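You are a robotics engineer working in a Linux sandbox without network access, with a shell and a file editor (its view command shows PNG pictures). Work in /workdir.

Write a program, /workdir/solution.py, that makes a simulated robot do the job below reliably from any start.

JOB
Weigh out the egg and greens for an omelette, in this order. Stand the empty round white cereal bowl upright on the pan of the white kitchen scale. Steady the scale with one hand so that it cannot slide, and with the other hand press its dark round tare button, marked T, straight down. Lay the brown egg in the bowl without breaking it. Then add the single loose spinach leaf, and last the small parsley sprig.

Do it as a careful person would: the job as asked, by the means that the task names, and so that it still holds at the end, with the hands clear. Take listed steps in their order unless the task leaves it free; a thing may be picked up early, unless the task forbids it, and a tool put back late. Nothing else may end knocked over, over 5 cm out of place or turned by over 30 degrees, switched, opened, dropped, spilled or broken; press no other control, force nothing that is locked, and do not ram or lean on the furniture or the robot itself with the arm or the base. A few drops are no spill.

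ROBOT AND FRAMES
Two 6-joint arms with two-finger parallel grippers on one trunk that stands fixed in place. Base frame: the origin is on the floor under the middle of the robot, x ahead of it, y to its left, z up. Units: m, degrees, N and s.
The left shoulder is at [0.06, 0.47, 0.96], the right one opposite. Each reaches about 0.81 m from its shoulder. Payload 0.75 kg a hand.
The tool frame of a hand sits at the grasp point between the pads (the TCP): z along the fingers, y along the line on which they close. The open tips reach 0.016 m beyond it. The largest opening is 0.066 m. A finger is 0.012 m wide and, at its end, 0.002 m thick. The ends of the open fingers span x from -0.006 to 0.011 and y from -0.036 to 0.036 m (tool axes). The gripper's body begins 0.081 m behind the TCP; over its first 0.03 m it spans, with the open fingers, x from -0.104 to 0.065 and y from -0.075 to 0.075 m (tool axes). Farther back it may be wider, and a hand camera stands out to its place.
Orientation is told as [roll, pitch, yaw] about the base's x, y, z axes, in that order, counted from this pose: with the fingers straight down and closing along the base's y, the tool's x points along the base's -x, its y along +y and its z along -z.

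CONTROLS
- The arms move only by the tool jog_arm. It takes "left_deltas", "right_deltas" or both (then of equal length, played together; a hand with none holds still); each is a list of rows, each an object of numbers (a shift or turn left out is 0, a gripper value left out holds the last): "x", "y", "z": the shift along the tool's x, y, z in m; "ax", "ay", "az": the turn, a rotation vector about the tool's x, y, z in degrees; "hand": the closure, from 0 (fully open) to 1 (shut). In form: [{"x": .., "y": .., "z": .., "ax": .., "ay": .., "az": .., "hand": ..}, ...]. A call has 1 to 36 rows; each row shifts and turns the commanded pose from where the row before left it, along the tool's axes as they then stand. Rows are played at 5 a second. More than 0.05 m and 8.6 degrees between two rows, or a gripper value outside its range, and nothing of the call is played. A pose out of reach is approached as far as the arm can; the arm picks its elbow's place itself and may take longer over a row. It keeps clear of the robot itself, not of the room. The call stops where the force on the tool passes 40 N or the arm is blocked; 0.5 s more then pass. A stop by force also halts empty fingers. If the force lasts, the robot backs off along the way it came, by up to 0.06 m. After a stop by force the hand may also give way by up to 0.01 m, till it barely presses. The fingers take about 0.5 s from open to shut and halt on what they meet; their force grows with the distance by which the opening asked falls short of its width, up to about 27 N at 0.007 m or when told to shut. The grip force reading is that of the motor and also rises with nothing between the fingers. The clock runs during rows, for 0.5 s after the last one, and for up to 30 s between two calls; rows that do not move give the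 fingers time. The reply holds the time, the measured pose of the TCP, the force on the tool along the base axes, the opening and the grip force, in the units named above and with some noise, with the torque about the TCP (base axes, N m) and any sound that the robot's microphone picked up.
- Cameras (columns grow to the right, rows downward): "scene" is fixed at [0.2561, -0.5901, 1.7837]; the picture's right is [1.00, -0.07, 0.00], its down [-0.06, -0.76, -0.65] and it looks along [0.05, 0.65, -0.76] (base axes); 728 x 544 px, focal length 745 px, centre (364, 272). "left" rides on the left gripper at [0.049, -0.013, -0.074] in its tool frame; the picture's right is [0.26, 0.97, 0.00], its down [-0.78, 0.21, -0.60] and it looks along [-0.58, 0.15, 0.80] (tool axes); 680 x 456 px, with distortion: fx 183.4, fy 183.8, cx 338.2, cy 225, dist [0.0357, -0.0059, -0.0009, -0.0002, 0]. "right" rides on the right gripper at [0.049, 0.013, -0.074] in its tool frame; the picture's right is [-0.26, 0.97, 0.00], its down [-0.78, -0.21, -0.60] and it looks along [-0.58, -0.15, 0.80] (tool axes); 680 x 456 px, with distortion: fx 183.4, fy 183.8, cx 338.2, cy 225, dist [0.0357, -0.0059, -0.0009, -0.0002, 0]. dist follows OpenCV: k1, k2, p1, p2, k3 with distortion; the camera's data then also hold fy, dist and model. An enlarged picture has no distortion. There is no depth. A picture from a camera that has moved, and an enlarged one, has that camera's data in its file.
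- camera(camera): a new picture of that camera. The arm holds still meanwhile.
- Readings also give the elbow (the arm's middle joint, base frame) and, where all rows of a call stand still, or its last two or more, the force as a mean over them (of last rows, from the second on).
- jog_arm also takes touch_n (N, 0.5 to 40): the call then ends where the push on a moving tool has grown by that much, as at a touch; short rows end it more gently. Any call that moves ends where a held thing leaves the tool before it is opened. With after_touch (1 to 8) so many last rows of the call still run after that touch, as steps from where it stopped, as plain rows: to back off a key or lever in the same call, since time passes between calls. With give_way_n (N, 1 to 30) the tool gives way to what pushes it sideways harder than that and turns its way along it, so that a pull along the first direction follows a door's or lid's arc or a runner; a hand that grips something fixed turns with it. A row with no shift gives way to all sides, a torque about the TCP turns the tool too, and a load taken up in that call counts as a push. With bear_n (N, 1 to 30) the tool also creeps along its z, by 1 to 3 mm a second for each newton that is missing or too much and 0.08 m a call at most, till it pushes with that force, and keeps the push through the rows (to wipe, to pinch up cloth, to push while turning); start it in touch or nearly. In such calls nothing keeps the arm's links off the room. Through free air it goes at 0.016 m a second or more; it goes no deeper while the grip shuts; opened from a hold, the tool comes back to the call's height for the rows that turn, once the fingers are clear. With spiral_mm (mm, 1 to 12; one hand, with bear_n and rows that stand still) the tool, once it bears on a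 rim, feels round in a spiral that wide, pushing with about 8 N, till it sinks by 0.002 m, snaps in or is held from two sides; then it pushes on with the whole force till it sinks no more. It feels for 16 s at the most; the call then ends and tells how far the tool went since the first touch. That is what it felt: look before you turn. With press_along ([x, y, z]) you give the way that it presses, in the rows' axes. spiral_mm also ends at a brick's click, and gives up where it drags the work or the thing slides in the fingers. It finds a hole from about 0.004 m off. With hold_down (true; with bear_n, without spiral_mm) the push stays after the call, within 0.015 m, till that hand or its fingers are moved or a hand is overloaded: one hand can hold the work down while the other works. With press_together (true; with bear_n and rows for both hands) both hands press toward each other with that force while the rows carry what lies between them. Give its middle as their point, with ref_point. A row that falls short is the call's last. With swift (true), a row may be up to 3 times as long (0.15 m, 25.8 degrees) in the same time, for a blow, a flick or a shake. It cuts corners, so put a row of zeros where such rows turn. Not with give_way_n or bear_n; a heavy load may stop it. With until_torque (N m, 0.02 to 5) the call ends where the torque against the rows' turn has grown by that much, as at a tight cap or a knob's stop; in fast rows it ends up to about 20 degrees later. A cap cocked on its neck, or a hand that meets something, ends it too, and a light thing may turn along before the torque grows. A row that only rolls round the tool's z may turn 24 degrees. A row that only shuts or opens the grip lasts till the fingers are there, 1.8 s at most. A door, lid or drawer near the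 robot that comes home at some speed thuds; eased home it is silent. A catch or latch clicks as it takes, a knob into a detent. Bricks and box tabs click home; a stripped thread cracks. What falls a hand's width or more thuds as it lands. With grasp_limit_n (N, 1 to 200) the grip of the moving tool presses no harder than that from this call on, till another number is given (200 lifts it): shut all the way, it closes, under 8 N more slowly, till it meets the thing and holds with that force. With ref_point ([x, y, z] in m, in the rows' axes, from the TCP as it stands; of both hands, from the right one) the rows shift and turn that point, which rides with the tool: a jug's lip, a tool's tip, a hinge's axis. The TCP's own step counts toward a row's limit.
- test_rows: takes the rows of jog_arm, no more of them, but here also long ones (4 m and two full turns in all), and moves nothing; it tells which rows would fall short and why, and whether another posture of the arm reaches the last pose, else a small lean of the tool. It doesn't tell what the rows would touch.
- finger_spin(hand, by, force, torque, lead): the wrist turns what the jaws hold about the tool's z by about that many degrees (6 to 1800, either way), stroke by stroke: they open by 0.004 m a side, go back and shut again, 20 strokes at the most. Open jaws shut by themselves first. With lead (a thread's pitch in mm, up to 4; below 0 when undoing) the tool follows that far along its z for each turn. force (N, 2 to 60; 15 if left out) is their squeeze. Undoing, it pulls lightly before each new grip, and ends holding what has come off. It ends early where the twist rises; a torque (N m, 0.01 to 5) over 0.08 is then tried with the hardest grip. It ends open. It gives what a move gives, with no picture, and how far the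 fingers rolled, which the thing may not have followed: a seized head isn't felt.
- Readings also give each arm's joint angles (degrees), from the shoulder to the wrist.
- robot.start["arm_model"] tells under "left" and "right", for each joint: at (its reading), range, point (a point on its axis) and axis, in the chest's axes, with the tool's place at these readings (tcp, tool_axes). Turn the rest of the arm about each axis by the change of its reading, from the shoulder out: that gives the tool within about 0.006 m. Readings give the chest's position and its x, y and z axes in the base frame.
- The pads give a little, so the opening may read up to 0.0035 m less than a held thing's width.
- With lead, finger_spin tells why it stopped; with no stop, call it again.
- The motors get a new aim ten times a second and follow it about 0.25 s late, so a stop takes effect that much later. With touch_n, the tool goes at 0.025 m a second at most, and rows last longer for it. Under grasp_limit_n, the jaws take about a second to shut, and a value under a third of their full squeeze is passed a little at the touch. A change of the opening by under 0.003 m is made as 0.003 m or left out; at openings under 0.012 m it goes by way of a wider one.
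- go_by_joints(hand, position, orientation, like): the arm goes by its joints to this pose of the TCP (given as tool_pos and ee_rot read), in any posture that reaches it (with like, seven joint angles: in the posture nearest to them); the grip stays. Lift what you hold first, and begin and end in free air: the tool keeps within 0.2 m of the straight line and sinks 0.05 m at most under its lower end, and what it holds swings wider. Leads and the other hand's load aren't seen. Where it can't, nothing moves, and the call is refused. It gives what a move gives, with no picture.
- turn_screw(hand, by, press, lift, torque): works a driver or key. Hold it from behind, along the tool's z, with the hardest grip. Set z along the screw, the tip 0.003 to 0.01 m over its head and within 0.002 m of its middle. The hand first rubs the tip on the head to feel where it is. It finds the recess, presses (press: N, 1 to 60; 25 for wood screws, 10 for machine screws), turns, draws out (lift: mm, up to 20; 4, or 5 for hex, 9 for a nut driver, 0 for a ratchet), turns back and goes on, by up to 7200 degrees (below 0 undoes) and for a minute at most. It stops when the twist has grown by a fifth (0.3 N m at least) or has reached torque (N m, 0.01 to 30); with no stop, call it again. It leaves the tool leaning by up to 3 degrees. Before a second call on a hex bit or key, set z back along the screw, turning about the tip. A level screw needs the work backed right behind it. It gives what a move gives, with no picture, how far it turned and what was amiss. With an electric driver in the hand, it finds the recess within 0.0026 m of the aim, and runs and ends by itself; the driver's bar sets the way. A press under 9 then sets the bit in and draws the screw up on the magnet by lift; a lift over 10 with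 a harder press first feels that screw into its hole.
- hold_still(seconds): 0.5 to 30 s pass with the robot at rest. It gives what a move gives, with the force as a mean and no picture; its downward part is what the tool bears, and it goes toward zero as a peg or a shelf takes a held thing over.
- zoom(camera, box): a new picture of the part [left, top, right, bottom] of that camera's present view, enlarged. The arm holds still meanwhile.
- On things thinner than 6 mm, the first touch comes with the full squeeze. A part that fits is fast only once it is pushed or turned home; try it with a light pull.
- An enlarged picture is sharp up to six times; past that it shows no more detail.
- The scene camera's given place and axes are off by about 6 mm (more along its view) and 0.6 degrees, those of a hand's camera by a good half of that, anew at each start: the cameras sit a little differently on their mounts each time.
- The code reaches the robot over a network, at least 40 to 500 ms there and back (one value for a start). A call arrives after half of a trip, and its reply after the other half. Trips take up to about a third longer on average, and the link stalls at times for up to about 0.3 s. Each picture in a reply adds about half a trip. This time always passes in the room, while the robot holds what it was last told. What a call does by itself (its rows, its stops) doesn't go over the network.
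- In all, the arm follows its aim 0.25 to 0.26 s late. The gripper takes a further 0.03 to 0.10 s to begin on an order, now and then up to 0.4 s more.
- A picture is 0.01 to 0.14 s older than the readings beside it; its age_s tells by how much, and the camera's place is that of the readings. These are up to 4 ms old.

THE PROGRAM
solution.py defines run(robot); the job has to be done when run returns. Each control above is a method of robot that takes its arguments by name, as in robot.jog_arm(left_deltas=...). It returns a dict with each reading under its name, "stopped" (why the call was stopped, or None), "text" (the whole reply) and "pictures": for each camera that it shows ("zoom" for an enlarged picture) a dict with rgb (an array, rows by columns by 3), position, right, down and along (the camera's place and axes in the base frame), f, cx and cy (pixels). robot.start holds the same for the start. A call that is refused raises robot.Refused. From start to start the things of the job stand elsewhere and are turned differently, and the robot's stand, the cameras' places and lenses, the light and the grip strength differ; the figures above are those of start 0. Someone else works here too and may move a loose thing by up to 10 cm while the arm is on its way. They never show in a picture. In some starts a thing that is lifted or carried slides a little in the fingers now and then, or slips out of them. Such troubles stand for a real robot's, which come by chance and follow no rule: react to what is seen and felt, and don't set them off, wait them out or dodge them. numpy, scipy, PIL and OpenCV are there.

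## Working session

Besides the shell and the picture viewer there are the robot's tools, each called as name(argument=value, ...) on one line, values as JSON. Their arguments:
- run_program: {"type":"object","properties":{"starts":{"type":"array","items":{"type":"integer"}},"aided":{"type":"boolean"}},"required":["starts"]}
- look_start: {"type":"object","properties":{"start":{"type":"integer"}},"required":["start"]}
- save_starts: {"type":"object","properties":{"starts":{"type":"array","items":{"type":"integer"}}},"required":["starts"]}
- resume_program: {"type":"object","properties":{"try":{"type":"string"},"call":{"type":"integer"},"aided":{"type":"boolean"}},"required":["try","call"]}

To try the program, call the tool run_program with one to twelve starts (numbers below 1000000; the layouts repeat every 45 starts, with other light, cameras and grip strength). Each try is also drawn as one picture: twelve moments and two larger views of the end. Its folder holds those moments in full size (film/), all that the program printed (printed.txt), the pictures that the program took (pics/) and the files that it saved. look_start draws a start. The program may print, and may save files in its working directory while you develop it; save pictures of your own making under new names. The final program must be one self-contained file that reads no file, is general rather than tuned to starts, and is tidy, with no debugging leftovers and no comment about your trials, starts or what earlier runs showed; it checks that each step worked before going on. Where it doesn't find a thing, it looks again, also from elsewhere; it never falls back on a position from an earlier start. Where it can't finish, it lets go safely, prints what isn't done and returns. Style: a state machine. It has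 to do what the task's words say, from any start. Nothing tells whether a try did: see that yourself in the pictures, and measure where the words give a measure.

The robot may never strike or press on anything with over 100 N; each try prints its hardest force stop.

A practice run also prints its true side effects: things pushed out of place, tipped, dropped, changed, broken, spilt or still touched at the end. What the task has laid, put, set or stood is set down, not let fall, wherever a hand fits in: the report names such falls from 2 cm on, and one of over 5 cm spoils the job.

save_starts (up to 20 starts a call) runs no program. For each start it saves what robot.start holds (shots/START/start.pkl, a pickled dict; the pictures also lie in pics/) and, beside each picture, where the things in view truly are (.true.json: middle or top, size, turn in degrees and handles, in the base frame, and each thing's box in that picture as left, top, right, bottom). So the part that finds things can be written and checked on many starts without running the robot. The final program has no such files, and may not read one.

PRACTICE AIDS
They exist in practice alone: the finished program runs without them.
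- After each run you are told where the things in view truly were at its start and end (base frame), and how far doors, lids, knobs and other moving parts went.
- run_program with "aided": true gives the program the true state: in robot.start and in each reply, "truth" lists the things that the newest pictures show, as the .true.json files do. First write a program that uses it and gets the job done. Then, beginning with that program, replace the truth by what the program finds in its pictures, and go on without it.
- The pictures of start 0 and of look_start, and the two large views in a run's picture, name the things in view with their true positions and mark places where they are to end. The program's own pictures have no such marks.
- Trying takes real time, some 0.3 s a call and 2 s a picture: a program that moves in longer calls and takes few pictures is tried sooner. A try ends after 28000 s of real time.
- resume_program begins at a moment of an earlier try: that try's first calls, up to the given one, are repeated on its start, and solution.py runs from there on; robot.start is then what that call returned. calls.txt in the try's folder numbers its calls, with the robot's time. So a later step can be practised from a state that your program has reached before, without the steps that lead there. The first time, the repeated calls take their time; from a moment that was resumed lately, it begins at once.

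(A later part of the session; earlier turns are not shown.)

```bash
cd /workdir && cat src/40_job.py
```

```text
# ---------------------------------------------------------------- the job

class State(Enum):
    SURVEY = auto()
    CALIBRATE = auto()
    NEXT = auto()
    SHOVE = auto()
    LOOK = auto()
    PICK = auto()
    PLACE = auto()
    TARE = auto()
    RECOVER = auto()
    LEAVE = auto()
    END = auto()


READY, BOWL, TARE = "ready", "bowl", "tare"
STEPS = {READY: "getting the scale within reach", BOWL: "standing the bowl on the scale", TARE: "taring the scale",
         EGG: f"laying the {EGG.name} in the bowl", SPINACH: f"adding the {SPINACH.name}",
         PARSLEY: f"adding the {PARSLEY.name}"}
HOVER = 0.075
MOST_TRIES = 12
BEARABLE_TARE_COST = 21.0
ZERO_TEXT_LENGTH = 0.033
# How far a hand's command goes on past what it touches: the soft joints make about 1 N of each millimetre.
TOUCH_PUSH = 0.009
FIRM_PUSH = 0.012
HARDEST_PUSH = 0.022
STEADY_FORCE = 14.0


@dataclass
class Hold:
    grasp: Choice       # its detail is the opening at which the fingers came to rest
    load: np.ndarray    # the held thing as balls in tool axes

    def middle(self, pose):
        return pose.carry(np.average(self.load[:, :3], 0, self.load[:, 3] ** 2))


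class Job:
    def __init__(self, robot):
        self.robot = robot
        self.first_view = View(robot.start["pictures"]["scene"])
        self.arms = Arm(robot, "left"), Arm(robot, "right")
        self.scale = self.bowl = self.hull = None
        self.shoved = np.zeros(3)
        self.foods = {}
        self.done, self.step = set(), READY
        self.tries = dict.fromkeys(STEPS, 0)
        self.active = self.hold = self.missed = None
        self.steady_costs = STEADY_COSTS.copy()

    def run(self):
        handlers = {State.SURVEY: self.survey, State.CALIBRATE: self.calibrate, State.NEXT: self.next_step,
                    State.SHOVE: self.shove, State.LOOK: self.look, State.PICK: self.pick, State.PLACE: self.place,
                    State.TARE: self.tare, State.RECOVER: self.recover, State.LEAVE: self.leave}
        state = State.SURVEY
        while state is not State.END:
            trace("=====", state.name, dev_watch(getattr(self.step, "name", "cereal bowl")))
            try:
                state = handlers[state]()
            except (Setback, self.robot.Refused) as setback:
                print(f"While {STEPS[self.step]}: {setback}.")
                trace("SETBACK", setback)
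                self.tries[self.step] += 1
                state = State.RECOVER if self.tries[self.step] < MOST_TRIES else State.LEAVE
        missing = [text for step, text in STEPS.items() if step not in self.done]
        print("Not done: " + "; ".join(missing) + "." if missing else "All done.")

    # ---- what is known

    def other(self, arm):
        return self.arms[arm is self.arms[0]]

    def calibrated(self):
        return all(len(arm.sightings) >= 2 for arm in self.arms)

    def room(self, without=None):
        balls = [seen.balls for food, seen in self.foods.items() if food is not without]
        return Room(self.scale, None if without == BOWL else self.bowl, np.vstack(balls + [np.zeros((0, 4))]))

    def floor_at(self, xy):
        return SCALE_TOP if np.all(np.abs(self.scale.local(xy)) < SCALE_HALF) else COUNTER

    def floor_in_bowl(self, food):
        return self.bowl[2] + BOWL_FLOOR + food.heaped

    def bowl_on_pan(self):
        return self.bowl is not None and norm(self.scale.local(self.bowl) - PAN) < 0.038

    def in_bowl(self, food):
        return food in self.foods and self.foods[food].floor not in (COUNTER, SCALE_TOP)

    def spot_scale(self, view, area, slack=0.006):
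        """Tell whether the view shows the scale; note its place if that differs by more than the view may err."""
        found = find_scale(view, area, self.bowl, self.scale)
        trace("scale", found)
        fixed = norm(view.position - self.first_view.position) < 0.01
        least, error = (0.5, slack) if fixed else (0.4, slack + 0.016)
        if not found or found[1] < least:
            return False
        if self.scale is None or norm(found[0].place(BUTTON) - self.scale.place(BUTTON)) > error:
            self.scale = found[0]
        return True

    def spot_bowl(self, view, area):
        """Note the bowl's place if the view shows it; tell whether it does."""
        finds = [(find_bowl(view, area, floor), floor) for floor in (COUNTER, SCALE_TOP)]
        finds = [(found[1], at(found[0], floor)) for found, floor in finds
                 if found and self.floor_at(found[0]) == floor]
        strength, foot = max(finds, key=lambda find: find[0], default=(0.0, None))
        trace("bowl", finds)
        if strength > 0.35:
            self.bowl = foot
        return strength > 0.35

    def spot_food(self, view, food, area):
        """Note the food's place if the view shows it; tell whether it does."""
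        step = max(0.0007, np.max(area[1] - area[0]) / 900)
        expected = self.foods[food].floor if food in self.foods else COUNTER
        seen = find_food(view, food, area, expected, step)
        if seen:
            point = at(seen.xy, expected + food.middle)
            floor = self.floor_at(view.slide(point, SCALE_TOP + food.middle))
            if self.bowl is not None:
                through_rim = view.slide(point, self.bowl[2] + BOWL_HEIGHT)
                if norm(through_rim[:2] - self.bowl[:2]) < RIM_RADIUS:
                    floor = self.floor_in_bowl(food)
            if floor != expected:
                seen = find_food(view, food, around(view.slide(point, floor + food.middle), 0.07), floor, 0.0007)
        trace("food", food.name, seen and (seen.xy, round(np.degrees(seen.angle)), round(seen.length, 3), round(seen.width, 3), seen.whole, seen.floor))
        if seen:
            self.foods[food] = seen
        return seen is not None

    def spot(self, view, thing, area):
        return self.spot_bowl(view, area) if thing == BOWL else self.spot_food(view, thing, area)

    def where(self, thing):
        if thing == BOWL:
            return None if self.bowl is None else self.bowl + 0.05 * UP
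        return at(self.foods[thing].xy, self.foods[thing].floor) if thing in self.foods else None

    def glance(self, area):
        """The scene camera's view of the area, wherever the arms are."""
        box = self.first_view.box(at(list(product(*area.T)), SCALE_TOP))
        view = View(self.robot.zoom(camera="scene", box=box)["pictures"]["zoom"])
        trace("  look scene", dev_keep(view))
        return view

    def scene_view(self, area=WORK_AREA):
        self.send_home(*self.arms)
        return self.glance(area)

    def scale_moved(self, arm):
        """Whether the scene camera, or else the hand's, shows that the scale has been moved; if so, note where to."""
        scale, area = self.scale, around(self.scale.place(BUTTON), 0.13)
        if not self.spot_scale(self.glance(around(scale.xy, 0.24)), area):
            self.spot_scale(arm.look(scale.xy, 0.24), area)
        return self.scale is not scale

    # ---- moving

    def move(self, arm, joints, opening=None):
        if self.scale is None:
            arm.glide(joints, 0.028)
        elif self.hold and self.hold.grasp.arm is arm:
            travel(arm, joints, self.room(self.step), self.hold.load, step=0.018)
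        else:
            travel(arm, joints, self.room(), opening=opening)

    def send_home(self, *arms):
        for arm in arms:
            if norm(arm.joints - arm.home) > np.radians(8):
                self.move(arm, arm.home)

    def bring(self, arm, joints, opening=None):
        """Take the arm, with what it holds, to the joint position while the other one keeps away."""
        self.send_home(self.other(arm))
        self.active = arm
        self.move(arm, joints, opening)

    def view_from_above(self, arm, target, distance, reach, **stance):
        self.bring(arm, arm.viewpoint(target, distance, **stance), FULL_OPENING)
        return arm.look(target, reach, target[2])

    def nearest(self, xy):
        return min(self.arms, key=lambda arm: arm.distance(xy) - 0.08 * (arm is self.active))

    # ---- states

    def survey(self):
        """Find the scale, and with it whatever else is in view."""
        scale = self.scale
        for view in chain([self.first_view], self.wide_views()) if scale is None else [self.scene_view()]:
            if self.spot_scale(view, WORK_AREA):
                break
        if self.scale is None:
            self.tries[self.step] += 2
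            raise Setback("the scale is not in sight")
        if scale is not None and self.scale is not scale:
            for arm in self.arms:
                arm.forget()
            raise Setback("the scale has been moved")
        for thing in (BOWL, *FOODS):
            self.spot(view, thing, WORK_AREA)
        # The counter is convex, so it holds everything between the things that lie on it.
        covered = [self.scale.corners()[:, :2]] + [seen.outline for seen in self.foods.values()]
        if self.bowl is not None:
            covered.append(self.bowl[:2] + rings(FOOT_RADIUS))
        self.hull = ConvexHull(np.vstack(covered))
        return State.NEXT if self.calibrated() else State.CALIBRATE

    def calibrate(self):
        """Let each hand look at the scale until two looks agree on how its readings are off."""
        looks = ((0.36, 24, 0), (0.27, 0, 0), (0.31, 10, 20), (0.31, 10, -20), (0.40, 15, 0), (0.42, 24, 15))
        for arm in self.arms[::-1]:
            for distance, lean, swerve in looks:
                if len(arm.sightings) >= 2:
                    break
                if arm.mount is None and not arm.sightings:
                    arm.measure_mount()
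                target = at(self.scale.place(0.35 * BUTTON), SCALE_TOP)
                self.bring(arm, arm.viewpoint(target, distance, np.radians(lean), np.radians(swerve)), FULL_OPENING)
                if arm.mount is None:
                    arm.measure_mount()
                arm.calibrate(self.scale, self.bowl)
            if len(arm.sightings) < 2:
                arm.forget()
                raise Setback(f"the {arm.side} hand did not see the scale where it was expected")
        return State.SURVEY

    def next_step(self):
        if not self.bowl_on_pan():
            self.done.discard(BOWL)
        for self.step in STEPS:
            if self.step not in self.done:
                return {READY: State.SHOVE, TARE: State.TARE}.get(self.step, State.LOOK)
        return State.LEAVE

    def shove(self):
        """If the hands could hardly tare the scale where it stands, slide it a little way."""
        if self.tries[READY]:
            self.track_scale(self.scene_view(), WORK_AREA)
        cost = taring_cost(self.arms, self.room(), self.foods.values())
        push = cost > BEARABLE_TARE_COST and plan_shove(self.arms, self.room(), self.foods.values(), self.shoved)
        trace("taring cost", cost, self.shoved, dev_watch("kitchen scale"))
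        if not push or push.cost > cost or self.tries[READY] > MOST_TRIES / 2:
            self.done.add(READY)
            return State.NEXT
        arm, stride = push.arm, 0.005 * push.detail / norm(push.detail)
        self.tries[READY] += 1
        self.bring(arm, arm.over(push.pose, 0.06), 0.0)
        for heights in ((0.035,), (0.012, 0.0)):
            if self.scale_moved(arm):
                raise Setback("the scale has been moved")
            arm.descend(push.pose, heights)
        for count in range(3, int(norm(push.detail) / norm(stride)) + 4):
            arm.glide(arm.joints_for(push.pose.shifted(count * stride)), 0.006)
            tracked = self.track_scale(self.glance(around(self.scale.xy, 0.24)), around(self.scale.place(BUTTON), 0.13))
            trace("leeway", leeway_used(self.shoved))
            if not tracked or leeway_used(self.shoved) > 0.96:
                break
        arm.glide(arm.joints_for(arm.pose.shifted(-3 * stride)), 0.006)
        arm.rise(0.09)
        return State.SHOVE

    def track_scale(self, view, area):
        """Add up how far the hand has slid the scale; tell whether the view shows it where that may have taken it."""
        before = self.scale
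        seen = self.spot_scale(view, area, 0.0)
        way = displacement(before, self.scale)
        tracked = seen and leeway_used(way) < 0.5
        self.shoved += tracked * way
        return tracked

    def wide_views(self):
        yield self.scene_view()
        for arm, y in product(self.arms, (0.0, 0.25)):
            yield self.view_from_above(arm, np.array([0.44, np.sign(arm.shoulder[1]) * y, COUNTER]), 0.38, 0.3)

    def views_of(self, thing):
        """Views that may show the thing and the areas to search in them, the likeliest first."""
        place = self.where(thing)
        if place is not None:
            arm = self.nearest(place)
            yield self.view_from_above(arm, place, 0.23, 0.15), around(place, 0.13)
            yield self.view_from_above(arm, place, 0.34, 0.24), around(place, 0.22)
        for view in self.wide_views():
            yield view, WORK_AREA

    def look(self):
        """Find the thing of the present step, and see whether it is where it belongs."""
        thing = self.step
        for view, area in self.views_of(thing):
            if self.bowl_on_pan():
                self.spot_scale(view, around(self.scale.place(BUTTON), 0.10))
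                if thing != BOWL and np.all(view.shows(self.bowl, 40)):
                    self.spot_bowl(view, around(self.bowl, 0.03))
            if self.spot(view, thing, area):
                break
        else:
            self.tries[thing] += 2
            raise Setback("it is not in sight")
        if not (self.bowl_on_pan() if thing == BOWL else self.in_bowl(thing)):
            return State.PICK
        if thing is SPINACH:
            # The leaf may have pushed the egg aside, or it may cover it.
            egg = find_food(view, EGG, around(self.bowl, 0.09), self.floor_in_bowl(EGG))
            trace("egg again", egg and (egg.xy, egg.whole))
            if egg and egg.whole:
                self.foods[EGG] = egg
        self.done.add(thing)
        return State.NEXT

    def plan_grasp(self, arm):
        if self.step == BOWL:
            return plan_rim(arm, self.room(), self.bowl[None], np.zeros(1), RIM_LEAN)
        # A grip that has failed is tried again with the hand tipped a little to either side.
        bias = np.radians(1.5) * (0, 0, 1, -1)[self.tries[self.step] % 4]
        return plan_food_grasp(arm, self.room(self.step), self.step, self.foods[self.step], bias)

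    def load_of(self, grasp):
        if self.step == BOWL:
            level = rim_pose(grasp.arm, np.zeros(3), 0.0, RIM_LEAN + RIM_SAG)
            return in_hand(level, bowl_balls(np.zeros(3)))
        return in_hand(grasp.pose, self.foods[self.step].balls)

    def plan_delivery(self, grasp):
        """Where the arm sets down what it takes with the grasp: at its goal, or for the other arm."""
        thing, giver, taker, room = self.step, grasp.arm, self.other(grasp.arm), self.room(self.step)

        def to_goal(arm):
            if thing == BOWL:
                return plan_bowl_on_pan(arm, self.arms, room, self.foods.values())
            return plan_release(arm, room, thing, self.load_of(grasp), min(grasp.detail + 0.010, FULL_OPENING))

        direct = to_goal(giver)
        if direct.cost < RELAY_COST:
            return direct
        onward = to_goal(taker).cost + RELAY_COST
        if onward >= min(direct.cost, WORST_COST):
            return direct
        if thing == BOWL:
            relay = plan_bowl_relay(giver, taker, room, self.hull)
        else:
            relay = plan_food_relay(grasp, taker, room, thing, self.foods[thing], self.hull)
        return cheapest([direct, replace(relay, cost=relay.cost + onward)])

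    def pick(self):
        """Take the thing with the arm that has the easier way, looking again from just above it."""
        thing = self.step
        grasps = [grasp for grasp in map(self.plan_grasp, self.arms) if grasp]
        grasp = cheapest([replace(grasp, cost=grasp.cost + self.plan_delivery(grasp).cost) for grasp in grasps])
        trace("grasp", dev_say(grasp))
        if not grasp:
            raise Setback("no arm reaches both it and its place")
        arm = grasp.arm
        for _ in range(4):
            self.bring(arm, arm.over(grasp.pose, HOVER), FULL_OPENING)
            place, before = self.where(thing), self.foods.get(thing)
            if not self.spot_from_close_by(arm):
                self.miss(place)
            seen = self.foods.get(thing)
            if seen and norm(seen.xy - before.xy) < 0.008 and len(before.balls) > len(seen.balls):
                # From close by a finger may hide the stalk.
                self.foods[thing] = replace(seen, balls=before.moved(seen.xy, 0.0, seen.floor).balls)
            hovered, grasp = grasp, self.plan_grasp(arm)
            trace("grasp", dev_say(grasp))
            if not grasp:
                self.tries[thing] += 1
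                return State.PICK if self.tries[thing] < MOST_TRIES else State.LEAVE
            as_planned = norm(self.where(thing) - place) < 0.015 and hovered.pose.gap(grasp.pose)[1] < 0.4
            if as_planned and (not seen or seen.whole):
                break
        self.close_on(grasp)
        if thing == BOWL and abs(arm.opening - self.hold.grasp.detail) > 0.0025:
            # Held by its lip alone, the bowl would hang low and swing about.
            self.set_down(grasp.pose, grasp.opening)
            self.hold = None
            raise Setback("it slid in the fingers and was set back")
        return State.PLACE

    def spot_from_close_by(self, arm):
        place = self.where(self.step)
        return self.spot(arm.look(place, 0.14 if self.step == BOWL else 0.09, place[2]), self.step, around(place, 0.09))

    def miss(self, place):
        """Take it that the thing has left the place, unless it was missed there before and then found there again."""
        missed, self.missed = self.missed, place
        if missed is None or norm(place - missed) > 0.015:
            raise Setback("it is no longer where it was")

    def close_on(self, grasp):
        thing, arm = self.step, grasp.arm
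        arm.glide(arm.over(grasp.pose, 0.045), opening=grasp.opening)
        place, known = self.where(thing), (self.bowl, dict(self.foods))
        if not (self.spot_from_close_by(arm) and norm(self.where(thing) - place) < 0.015):
            self.miss(place)
        trace("still there", (self.where(thing) - place) * 1000)
        self.bowl, self.foods = known
        arm.descend(grasp.pose, (0.032, 0.021, 0.010))
        if thing is SPINACH:
            # The leaf is so flat that the fingertips must slide over what it lies on.
            if not arm.lower(grasp.pose.point[2] - 0.025, 0.006):
                raise Setback("the fingertips found nothing under the leaf")
            trace("at grasp", (arm.pose.point - grasp.pose.point) * 1000)
            arm.scrape_shut(thing.squeeze)
        else:
            arm.descend(grasp.pose, (0.0,))
            trace("at grasp", (arm.pose.point - grasp.pose.point) * 1000)
            arm.grip(FULL_SQUEEZE if thing == BOWL else thing.squeeze)
        low, high = (0.003, 0.02) if thing == BOWL else (grasp.detail - 0.02, grasp.opening - 0.005)
        if not low < arm.opening < high:
            raise Setback("the fingers did not get hold of it")
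        self.hold = Hold(replace(grasp, detail=arm.opening), self.load_of(grasp))
        arm.rise(0.035, 0.008)

    def holding(self):
        return self.hold is not None and self.hold.grasp.arm.opening > 0.002

    def check_hold(self):
        if not self.holding():
            raise Setback("it slipped from the fingers")

    def bowl_moved(self, arm):
        """Look at the bowl from above it; note its place and tell whether that has changed much."""
        bowl, area = self.bowl, around(self.bowl, 0.11)
        if not (self.spot_bowl(arm.look(bowl, 0.16, bowl[2] + BOWL_HEIGHT), area)
                or self.spot_bowl(self.glance(around(bowl, 0.24)), area)):
            raise Setback("the bowl is not in sight")
        return norm(self.bowl - bowl) > 0.012

    def place(self):
        """Carry the held thing to its place, look at that place once more and set the thing down."""
        thing, arm = self.step, self.hold.grasp.arm
        if thing == BOWL:
            self.scale_moved(arm)
        for _ in range(3):
            self.check_hold()
            goal, bowl = self.plan_delivery(self.hold.grasp), self.bowl
            trace("goal", dev_say(goal))
            if not goal:
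                raise Setback("its place is out of reach")
            into_bowl = thing != BOWL and not isinstance(goal.detail, Sighting)
            self.bring(arm, arm.over(goal.pose, 0.085 if into_bowl else 0.035))
            if not (self.bowl_moved(arm) if into_bowl else self.scale_moved(arm)):
                break
            if into_bowl:
                self.scale_moved(arm)
        else:
            raise Setback("its place does not stay put")
        self.check_hold()
        # The parsley is let go just over the leaf, which may stand on edge.
        spare = 0.006 * (into_bowl and thing is PARSLEY)
        self.set_down(goal.pose.shifted(self.bowl - bowl + spare * UP), goal.opening)
        if thing == BOWL:
            self.bowl = goal.detail
        elif into_bowl:
            self.foods[thing] = self.foods[thing].moved(self.hold.middle(arm.pose)[:2], 0.0, self.floor_in_bowl(thing))
        else:
            self.foods[thing] = goal.detail
        self.hold = None
        self.tries[thing] += 1
        if thing is PARSLEY:
            # Its tufts may catch between the fingers.
            arm.rise(0.018)
            arm.set_opening(min(goal.opening + 0.016, FULL_OPENING))
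        arm.rise(goal.pose.point[2] + (0.09 if into_bowl else HOVER) - arm.pose.point[2])
        return State.LOOK if self.tries[thing] <= MOST_TRIES else State.LEAVE

    def set_down(self, pose, opening):
        arm = self.hold.grasp.arm
        try:
            arm.glide(arm.over(pose, 0.022), 0.012)
            arm.glide(arm.over(pose, 0.010), 0.008)
            arm.lower(pose.point[2] - {BOWL: 0.02, EGG: 0.012}.get(self.step, 0.0), 0.005)
        except Setback:
            # Greens that come to rest on something are pushed out of the light grip, and are down already.
            if self.step in (BOWL, EGG) or arm.pose.point[2] > pose.point[2] + 0.025:
                raise
        trace("landed", arm.push, (arm.pose.point - pose.point) * 1000)
        arm.set_opening(opening)

    def tare(self):
        """Hold the scale down by its casing with one hand and press the button with the other."""
        press = plan_tare(self.arms, self.room(), self.steady_costs)
        trace("tare", dev_say(press), press and dev_say(press.detail))
        if not press:
            self.tries[TARE] += 3
            raise Setback("the hands do not reach the button and the casing together")
        steady, presser, holder = press.detail, press.arm, press.detail.arm
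        # Should this fail, another place on the casing is tried next.
        self.steady_costs[steady.detail] += 2.0
        self.steady(steady)
        clicked = self.press(press, self.room().also(arm_balls(holder, holder.pose)))
        holder.rise(0.09)
        travel(presser, presser.home, self.room().also(arm_balls(holder, holder.pose)))
        if not clicked:
            raise Setback("the button did not click")
        lengths = (text_length(view, self.scale) for view in self.display_views())
        if next(filter(None, lengths), 0.0) > ZERO_TEXT_LENGTH:
            raise Setback("the scale does not show zero")
        self.done.add(TARE)
        return State.NEXT

    def steady(self, touch):
        arm, height = touch.arm, touch.pose.point[2]
        self.bring(arm, arm.over(touch.pose, 0.05), 0.0)
        if self.scale_moved(arm):
            self.done.discard(BOWL)
            raise Setback("the scale has been moved")
        arm.descend(touch.pose, (0.025, 0.010))
        met = arm.lower(height - 0.025, TOUCH_PUSH)
        while met and arm.borne < STEADY_FORCE and arm.push < HARDEST_PUSH - 0.004:
            met = arm.lower(height - 0.04, arm.push + 0.002, 0.003)
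        trace("steady", (arm.pose.point - touch.pose.point) * 1000)
        if not (met and -0.011 < arm.pose.point[2] - height < 0.009):
            raise Setback("the steadying hand did not come to rest on the scale")

    def press(self, touch, room):
        """Press the button home and let it go; tell whether it clicked."""
        arm, pose, expected = touch.arm, touch.pose, self.scale.place(BUTTON)
        travel(arm, arm.over(pose, 0.06), room, opening=FULL_OPENING / 2)
        button = find_button(arm.look(expected, 0.06), self.scale)
        trace("button", None if button is None else (button - expected) * 1000)
        if button is not None:
            pose = pose.shifted(at(button - expected, 0.0))
        clicks = arm.clicks
        arm.glide(arm.over(pose, 0.04), opening=0.0)
        arm.descend(pose, (0.022, 0.008))
        while arm.clicks == clicks and arm.push < HARDEST_PUSH and arm.pose.point[2] > pose.point[2] - 0.014:
            arm.nudge(-0.003)
        arm.nudge(-0.004)
        arm.lower(pose.point[2] - 0.025, FIRM_PUSH)
        trace("pressed", arm.clicks > clicks, arm.push, (arm.pose.point - pose.point) * 1000)
        arm.rise(0.08)
        return arm.clicks > clicks

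    def display_views(self):
        """Views in which the bowl does not hide the scale's display."""
        corners = at(self.scale.place(DISPLAY + DISPLAY_HALF * list(product((-1, 1), repeat=2))), SCALE_TOP)
        middle = corners.mean(0)
        if not np.any(behind_bowl(self.first_view.position, corners, self.bowl)):
            yield self.scene_view(around(middle, 0.06))
        for arm in sorted(self.arms, key=lambda arm: arm.distance(middle)):
            for distance, swerve in product((0.24, 0.32), degrees(-40, 40, 20)[[2, 1, 3, 0, 4]]):
                joints = arm.viewpoint(middle, distance, swerve=swerve)
                if not np.any(behind_bowl(arm.pose_at(joints).carry(CAMERA), corners, self.bowl)):
                    yield self.view_from_above(arm, middle, distance, 0.07, swerve=swerve)
                    break

    def recover(self):
        """Get the hands free after a setback, and go on from what is then the case."""
        if self.hold:
            self.hold.grasp.arm.rise(0.02)
            self.hold.grasp.arm.settle()
        if self.holding():
            return State.PLACE
        self.free_hands()
        return State.NEXT if self.calibrated() else State.SURVEY

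    def free_hands(self):
        if self.hold:
            # What has slipped from the fingers is looked for under them first.
            arm, xy = self.hold.grasp.arm, self.hold.middle(self.hold.grasp.arm.pose)[:2]
            if self.step == BOWL:
                self.bowl = at(xy, self.floor_at(xy))
            else:
                self.foods[self.step] = self.foods[self.step].moved(xy, 0.0, self.floor_at(xy))
            self.hold = None
            arm.set_opening(min(arm.opening + 0.02, FULL_OPENING))
        for arm in self.arms:
            if arm.pose.point[2] < 1.0:
                arm.rise(1.01 - arm.pose.point[2])
        if self.step == TARE:
            for arm in self.arms:
                travel(arm, arm.home, self.room().also(arm_balls(self.other(arm), self.other(arm).pose)))

    def leave(self):
        """Put back what is still held and take the hands away."""
        for _ in range(MOST_TRIES):
            try:
                if self.holding():
                    grasp = self.hold.grasp
                    self.bring(grasp.arm, grasp.arm.over(grasp.pose, 0.035))
                    self.set_down(grasp.pose, grasp.opening)
                self.free_hands()
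                self.send_home(*self.arms)
                break
            except (Setback, self.robot.Refused) as setback:
                print(f"While taking the hands away: {setback}.")
        return State.END


def run(robot):
    Job(robot).run()
```

```bash
cd /workdir && cat src/10_vision.py | sed -n 300,489p && cat dev/e17.py && cat dev/p21.py
```

```text
        self.covered = morph(np.isin(labels, border[border > 0]) | coloured, cv2.MORPH_DILATE, 4).astype(np.float32)

    def edges(self, pose):
        axes = turn(pose[3:]) @ self.base
        points, normals = self.POINTS @ axes.T + pose[:3], self.NORMALS @ axes.T
        facing = np.sum((self.view.position - points) * normals, -1) > 0
        rise = np.where(self.KINDS == "button", np.where(facing, 0.0, BUTTON_TOP - SCALE_TOP),
                        np.where((self.KINDS == "outline") & facing, -SCALE_SLAB, 0.0))
        return points + rise[:, None] * axes[:, 2], normals

    def search(self, pose, reach):
        """For each edge point its pixel and direction, how far off the likeliest edge is and its strength."""
        points, normals = self.edges(pose)
        pixels = self.view.project(points)
        along = self.view.project(points + 0.001 * np.cross(UP, normals)) - pixels
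        across = along[:, ::-1] * [1, -1] / (norm(along)[:, None] + 1e-9)
        across *= np.sign(np.sum((self.view.project(points + 0.001 * normals) - pixels) * across, -1))[:, None]
        offsets = np.arange(-reach - 1, reach + 1.1, 0.5)
        line = pixels[:, None] + offsets[None, :, None] * across[:, None]
        light, green = (v[:, 4:] - v[:, :-4] for v in (sample(self.light, line), sample(self.green, line)))
        kinds = self.KINDS[:, None]
        strength = np.where(kinds == "outline", -0.6 * light - 2 * green,
                            np.where(kinds == "display", 0.3 * np.clip(light, -0.3, 0.1) - 2 * green, 0.4 * light))
        offsets = offsets[2:-2]
        best = np.argmax(strength * np.exp(-0.3 * (offsets / reach) ** 2), 1)
        clear = sample(self.covered, line, 1.0).max(1) < 0.5
        if self.bowl is not None:
            clear &= ~behind_bowl(self.view.position, points, self.bowl)
        return pixels, across, offsets[best], strength[np.arange(len(best)), best] * clear

    def score(self, pose, reach=0.001):
        """The share of the edges that are found within reach of where the pose puts them."""
        return np.mean(np.clip(self.search(pose, self.in_pixels(pose, reach))[3] / 0.04, 0, 1))

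    def in_pixels(self, pose, length):
        depth = max((pose[:3] - self.view.position) @ self.view.axes[2], 0.05)
        return max(1.5, round(2 * length * self.view.focal[0] / depth) / 2)

    def refine(self, pose, slack, reaches):
        """The fitted pose and its covariance. slack tells how far each of its numbers may stray; 0 pins it."""
        basis = np.diag(slack)[:, slack > 0]
        values = np.zeros(basis.shape[1])
        for length in reaches:
            reach = self.in_pixels(pose, length)
            pixels, across, offset, strength = self.search(pose + basis @ values, reach)
            weight = np.clip(strength / 0.03, 0, 1) * (strength > 0.008)
            target = pixels + across * offset[:, None]

            def residuals(v):
                miss = np.sum((self.view.project(self.edges(pose + basis @ v)[0]) - target) * across, -1)
                return np.concatenate([miss * weight, 0.5 * v])

            result = least_squares(residuals, values, loss="cauchy", f_scale=reach / 3, max_nfev=8)
            values = result.x
        # Neighbouring edge points err together, so each counts as known to a few pixels only.
        information = result.jac.T @ result.jac / 2.5 ** 2 + 0.01 * np.eye(len(values))
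        return pose + basis @ values, basis @ np.linalg.inv(information) @ basis.T


def dark_spots(plan):
    """How dark the plan is against its surroundings, and the button-like spots in it, best first."""
    white = blur(cv2.morphologyEx(blur(plan.light, 1.0), cv2.MORPH_CLOSE, disc(18)), 4.0)
    dark = (np.clip(1 - plan.light / (white + 1e-3), 0, 1) * (plan.colour < 0.2) * ~plan.hidden).astype(np.float32)
    radius = norm(np.stack(np.meshgrid(*[np.arange(-17, 18)] * 2), -1))
    spot, ring = radius < 8, (radius > 13) & (radius < 17)
    match = cv2.filter2D(dark, -1, (spot / spot.sum() - 1.5 * ring / ring.sum()).astype(np.float32))
    peaks = (match == ndimage.maximum_filter(match, 21)) & (match > 0.2)
    return dark, sorted(zip(plan.xy[peaks], match[peaks]), key=lambda pair: -pair[1])


def guesses_by_button(plan):
    """Poses of the scale that a dark round button with a display beside it suggests, best first."""
    dark, spots = dark_spots(plan)
    edge, outward = box_edges(DISPLAY - BUTTON, DISPLAY_HALF, 0.005, 0.005)
    tint = np.clip(plan.greenness, -0.2, 0.2) * (plan.colour < 0.2) * 3 + np.minimum(dark, 0.25)
    angles = np.radians(np.arange(0, 360, 2.0))
    turns = np.stack([rot_z(a)[:2, :2].T for a in angles])
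    guesses = []
    for xy, match in spots:
        inside, outside = (plan.pick(tint, xy + (edge + d * outward) @ turns) for d in (-0.004, 0.005))
        contrast = np.clip(inside - outside, -0.3, 0.3).mean(1)
        k = np.argmax(contrast)
        if contrast[k] > 0.06:
            guesses.append((contrast[k] + 0.3 * match, Scale(xy - BUTTON @ turns[k], angles[k])))
    return [scale for _, scale in sorted(guesses, key=lambda guess: -guess[0])[:3]]


def guesses_by_display(plan):
    """Poses of the scale that a pale green patch of the display's size suggests."""
    glass = (plan.greenness > 0.06) & (plan.colour < 0.24) & ~plan.hidden
    labels, count = ndimage.label(morph(morph(glass, cv2.MORPH_CLOSE, 5), cv2.MORPH_OPEN, 4))
    for label in range(1, count + 1):
        patch = plan.xy[labels == label]
        if 0.7 < len(patch) * plan.step ** 2 / np.prod(2 * DISPLAY_HALF) < 1.4:
            across = bearing(np.linalg.eigh(np.cov(patch.T))[1][:, 0])
            for angle in (across, across + np.pi):
                yield Scale(patch.mean(0) - rot_z(angle)[:2, :2] @ DISPLAY, angle)


def find_scale(view, area, bowl=None, known=None):
    """The scale, lying flat with its button or display within the area, and the strength of the match; or None."""
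    plan = Plan(view, area, SCALE_TOP + 0.001)
    best = None
    for guess in chain([known] if known else [], guesses_by_button(plan), guesses_by_display(plan)):
        fit = ScaleFit(view, guess.angle, bowl)
        pose, _ = fit.refine(np.r_[guess.xy, SCALE_TOP, 0, 0, 0], np.array([0.01, 0.01, 0, 0, 0, 0.1]),
                             (0.008, 0.005, 0.003, 0.0015))
        score = fit.score(pose)
        if best is None or score > best[1]:
            best = Scale(pose[:2], guess.angle + pose[5]), score
    return best


def sight_scale(view, scale, bowl=None):
    """Where the known scale seems to be in a view whose camera may be some degrees off.

    Gives the pose, its covariance and the strength of the match.
    """
    fit = ScaleFit(view, scale.angle, bowl)
    middle, button = at(scale.xy, SCALE_TOP), at(scale.place(BUTTON), SCALE_TOP + 0.001)
    starts = [np.r_[middle, 0, 0, 0]]
    for xy, _ in dark_spots(Plan(view, around(button, 0.11), button[2]))[1][:3]:
        expected, seen = (ray / norm(ray) for ray in (button - view.position, at(xy, button[2]) - view.position))
        swings = [turn(seen * roll) @ turn(np.cross(expected, seen)) for roll in np.radians(np.arange(-10, 11, 2))]
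        poses = [np.r_[view.position + swing @ (middle - view.position), turn_of(swing)] for swing in swings]
        starts += sorted(poses, key=lambda pose: -fit.score(pose, 0.004))[:2]
    slack = np.array([0.015, 0.015, 0.015, 0.05, 0.05, 0.05])
    fits = [fit.refine(start, slack, (0.008, 0.005, 0.003, 0.002, 0.0015)) for start in starts]
    return max(((pose, covariance, fit.score(pose)) for pose, covariance in fits), key=lambda result: result[2])


def find_button(view, scale):
    """The tare button near where it is expected, or None."""
    expected = scale.place(BUTTON)
    plan = Plan(view, around(expected, 0.05), BUTTON_TOP - 0.001)
    dark, spots = dark_spots(plan)
    for xy, _ in spots:
        if norm(xy - expected) < 0.025:
            blob = morph(dark > 0.4, cv2.MORPH_CLOSE, 4) & (norm(plan.xy - xy) < 1.5 * BUTTON_RADIUS)
            if 0.7 < blob.sum() * plan.step ** 2 / (np.pi * BUTTON_RADIUS ** 2) < 1.5:
                return plan.xy[blob].mean(0)
    return None


def text_length(view, scale):
    """How far the text on the scale's display runs, or None if the whole display is not in view."""
    step = 0.0005
    us, vs = (np.arange(-half, half, step) for half in DISPLAY_HALF + 0.009)
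    pixels = view.project(at(scale.place(DISPLAY + np.stack(np.meshgrid(us, vs), -1)), SCALE_TOP))
    red, green = (blur(np.log(sample(view.rgb[..., k].astype(np.float32), pixels) + 8), 1.0) for k in (0, 1))
    tint = green - red - np.percentile((green - red)[green > np.percentile(green, 70)], 30)
    labels, count = ndimage.label(morph(tint > 0.06, cv2.MORPH_OPEN, 1))
    if not count:
        return None
    outline = cv2.convexHull(np.argwhere(labels.T == 1 + np.argmax(np.bincount(labels.ravel())[1:])).astype(np.int32))
    glass = cv2.fillConvexPoly(np.zeros(labels.shape, np.uint8), outline, 1) > 0
    share = glass.sum() * step ** 2 / np.prod(2 * DISPLAY_HALF)
    glass = morph(glass, cv2.MORPH_ERODE, 2)
    ink = glass & (green < np.median(green[glass]) - 0.35) if 0.82 < share < 1.3 else np.zeros_like(glass)
    written = vs[ink.sum(1) > 1]
    trace("text", share, np.ptp(written) if len(written) else None)
    return np.ptp(written) if len(written) else None


def find_mount(view, tcp, axes, opening):
    """How far the hand's camera sits from its given place (tool axes), told by the open fingertips; or None."""
    step = 0.0002
    xs, ys = np.arange(-0.016, 0.028, step), np.arange(0.0, 0.058, step)
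    corners = []
    for side in (-1, 1):
        points = at(np.stack(np.meshgrid(xs, side * ys), -1), TIP) @ axes.T + tcp
        value = sample(blur(view.rgb.max(-1).astype(np.float32), 0.6), view.project(points))
        finger_level, back_level = np.percentile(value, [8, 70])
        dark = (value < finger_level + min(0.3 * (back_level - finger_level), 28)).astype(np.uint8)
        labels, count = ndimage.label(cv2.morphologyEx(dark, cv2.MORPH_OPEN, np.ones((9, 9), np.uint8)))
        if back_level < finger_level + 50 or count == 0:
            return None
        rows, columns = np.nonzero(labels == 1 + np.argmax(np.bincount(labels.ravel())[1:]))
        end = rows < rows.min() + 0.004 / step
        if rows.min() == 0 or columns.max() == len(xs) - 1 or columns.max() - columns[end].max() > 0.001 / step:
            return None
        corners.append([xs[columns[end].max()] + 3 * step, side * (ys[rows.min()] - step)])
    corners = np.array(corners)
    camera = (view.position - tcp) @ axes
    ratio = opening / (corners[1, 1] - corners[0, 1])
    seen = at(corners.mean(0), TIP) - camera
    offset = np.array([TIP_MIDDLE + TIP_HALF_WIDTH, 0.0, TIP]) - ratio * seen - camera
    return offset if abs(corners[0, 0] - corners[1, 0]) < 0.002 and norm(offset) < 0.018 else None


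EXP = [(lean, swing, 0) for lean in (0, 25, -25) for swing in (-40, -20, 0, 20, 40)] + [(lean, 0, 0) for lean in (45, -45)] + [(0, 0, off) for off in (-4, 4, -4, 4, 0)]
import random
random.shuffle(EXP)
def run(robot):
    job = Job(robot); job.survey(); job.calibrate()
    food = job.step = PARSLEY; dev_watch(food.name)
    job.look()
    def truth():
        r = [t for t in robot.hold_still(seconds=0.5)["truth"] if t["name"] == food.name]
        return r[0] if r else dict(centre=[0, 0, 0], tilt=-1, yaw=0)
    home = job.foods[food]; arm = cheapest(map(job.plan_grasp, job.arms)).arm
    home_xy = home.xy
    s0 = None
    bite, force = 13, 4.5
    for lean, swing, off in EXP:
       stage = 0; key = (lean, 0, off, force, bite, swing)
       try:
        def posed():
            seen = job.foods[food]; o = seen.outline - seen.xy
            facing = seen.angle + np.pi * (heading(seen.angle) @ heading(arm.outward(seen.xy)) < 0)
            w = [np.count_nonzero(np.abs(o @ heading(facing) - p) < 0.008) for p in (-0.011, 0.011)]
            s = 1 if w[0] > w[1] else -1
            mid = seen.balls[0, :2]; o = seen.outline - mid; shift = s * (mid - seen.xy) @ heading(facing)
            facing += np.radians(swing)
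            along, across = heading(facing), heading(facing + np.pi / 2)
            strip = o[np.abs(o @ along - s * off / 1000) < 0.009] @ across
            lo, hi = np.percentile(strip, [1, 99])
            axes = rot_z(facing) @ rot_y(-np.radians(s * lean)) @ FINGERS_DOWN
            grip = at(mid + s * off / 1000 * along + (lo + hi) / 2 * across, COUNTER + food.middle)
            return Pose(grip - axes @ [TIP_MIDDLE, 0.0, TIP - bite / 1000], axes), min(hi - lo + 0.022, FULL_OPENING), (hi - lo, shift)
        pose, opening, width = posed()
        if not (arm.reaches(pose) and np.isfinite(strain(arm, pose.point, pose.axes)) and np.isfinite(job.room(food).crowding(pose, opening))):
            trace("RESULT", *key, "SKIP", "z0 99"); continue
        job.bring(arm, arm.over(pose, HOVER), FULL_OPENING)
        place = job.where(food); job.spot(arm.look(place, 0.09, place[2]), food, around(place, 0.09))
        t0 = truth(); pose, opening, width = posed(); seen = job.foods[food]
        if not (arm.reaches(pose) and np.isfinite(job.room(food).crowding(pose, opening))):
            trace("RESULT", *key, "SKIP", "z0 99"); continue
        arm.glide(arm.over(pose, 0.045), opening=opening)
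        arm.descend(pose, (0.032, 0.021, 0.010, 0.0)); z0 = arm.pose.point[2]
        arm.grip(force); os = [arm.opening]; ts = [t0]
        try:
            arm.rise(0.035, 0.008); ts.append(truth()); stage = 1; os.append(arm.opening)
            if ts[-1]["centre"][2] - t0["centre"][2] < 0.006: raise Setback("not lifted")
            stage = 2
            top = arm.pose; out = arm.outward(top.point)
            for spin, lea in ((0.8, 0.55), (-0.8, 0.3)):
                arm.glide(arm.joints_for(Pose(top.point + 0.025 * UP, tool_axes(bearing(-top.axes[:2, 0]) + spin, lea, out))), 0.018); os.append(arm.opening)
            back = Pose(at(top.point[:2] + home_xy - seen.xy, top.point[2]), rot_z(wrap(2 * (home.angle - seen.angle)) / 2) @ top.axes)
            arm.glide(arm.joints_for(back), 0.018); ts.append(truth()); os.append(arm.opening)
            if arm.opening < 0.003: raise Setback("lost")
            stage = 9
        except Setback: pass
        trace("RESULT", *key, "OK  " if stage == 9 else "FAIL", stage, "z0 %.1f" % (z0 * 1000 - 910), "w %.0f shift %.0f" % (width[0] * 1000, width[1] * 1000), "open", (np.array(os) * 1000).round(1), "tilts", [t["tilt"] for t in ts])
        if stage == 9:
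            arm.glide(arm.raised(arm.joints, z0 + 0.006 - arm.pose.point[2]), 0.008)
            job.foods[food] = seen.moved(home_xy, 0.0, COUNTER)
        arm.set_opening(0.06); arm.rise(0.07)
       except Setback as e:
        trace("RESULT", *key, "FAIL", e); arm.set_opening(0.06); arm.rise(0.06)
       try: job.look()
       except Setback: break
    job.send_home(*job.arms)
import sys,pickle,glob,re; sys.path.insert(0,'/workdir')
import solution as S, numpy as np, cv2
S.TRACE_FILE=''
def load(p):
    v=S.View.__new__(S.View); vars(v).update(pickle.load(open(p+'.pkl','rb'))); v.rgb=cv2.imread(p+'.jpg')[...,::-1].copy(); return v
tiles=[]
for d in [x for r in sys.argv[1:] for x in sorted(glob.glob('/workdir/runs/%s*'%r))]:
    try: L=open(d+'/log.txt').read().splitlines()
    except OSError: continue
    idx=[k for k,l in enumerate(L) if l.startswith('===== PICK parsley')]
    for i in idx:
        j=next(k for k in range(i+1,len(L)) if L[k].startswith('====='))
        j2=next((k for k in range(j+1,len(L)) if L[k].startswith('=====')),len(L))
        gs=[k for k in range(i,j) if L[k].startswith('grasp') and L[k-1].startswith('food pars') and '(' in L[k-1]]
        ag=[k for k in range(i,j) if L[k].startswith('at grasp')]
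        if not gs or not ag: continue
        k=gs[-1]; v=load(d+'/'+re.search(r'v\d+',L[k-2])[0])
        xy=np.array([float(x) for x in re.search(r'\[(.*?)\]',L[k-1])[1].split(',')])
        seen=S.find_food(v,S.PARSLEY,S.around(xy,0.09),0.9,0.0007)
        if seen is None: continue
        m=re.search(r'grasp (\w+) .*lean (\S+) .*roll (\S+) at \[(.*?)\]',L[k]); p=np.array(m[4].split(),float)
        facing=S.bearing(p[:2]-S.SHOULDERS[m[1]][:2])-np.radians(float(m[3]))*(1)
        o=seen.outline-seen.xy; sp=o@S.heading(seen.angle+np.pi/2); a=seen.angle+np.pi*(sp.min()+sp.max()>0)
        R=np.array([S.heading(a),S.heading(a+np.pi/2)])
        g=np.stack(np.meshgrid(np.arange(-100,100),np.arange(100,-100,-1)),-1)*0.0005
        px=v.project(S.at(g@R+seen.xy,0.919).reshape(-1,3))
        px=px[0] if isinstance(px,tuple) else px
        im=cv2.remap(v.rgb[...,::-1].copy(),px[:,0].reshape(200,200).astype(np.float32),px[:,1].reshape(200,200).astype(np.float32),cv2.INTER_LINEAR)
        op=[float(re.search(r' o (\S+)',l)[1]) for l in L[ag[0]:j] if ' o 0' in l]
        ok=not any('SETBACK' in l for l in L[i:j2])
        err=np.array(re.search(r'\[(.*?)\]',L[ag[0]])[1].split(),float)/1000
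        c=p[:2]+err[:2]-0.0025*S.heading(facing)
        def P(q): q=R@(q-seen.xy); return (int(100+q[0]*2000),int(100-q[1]*2000))
        for s in (-1,1):
            e=c+s*op[0]/2*S.heading(facing+np.pi/2)
            cv2.line(im,P(e-0.008*S.heading(facing)),P(e+0.008*S.heading(facing)),(255,0,0) if ok else (0,0,255),2)
        cv2.putText(im,'%s l%s %.0f z%.0f'%(d.split('/')[-1].replace('start',''),m[2],op[0]*1000,(p[2]+err[2])*1000-900),(2,12),0,0.42,(0,0,0) if ok else (0,0,255),1)
        tiles.append(im)
n=-len(tiles)%7; tiles+=[np.zeros((200,200,3),np.uint8)]*n
cv2.imwrite('/tmp/m.png',np.vstack([np.hstack(tiles[k:k+7]) for k in range(0,len(tiles),7)]))
```

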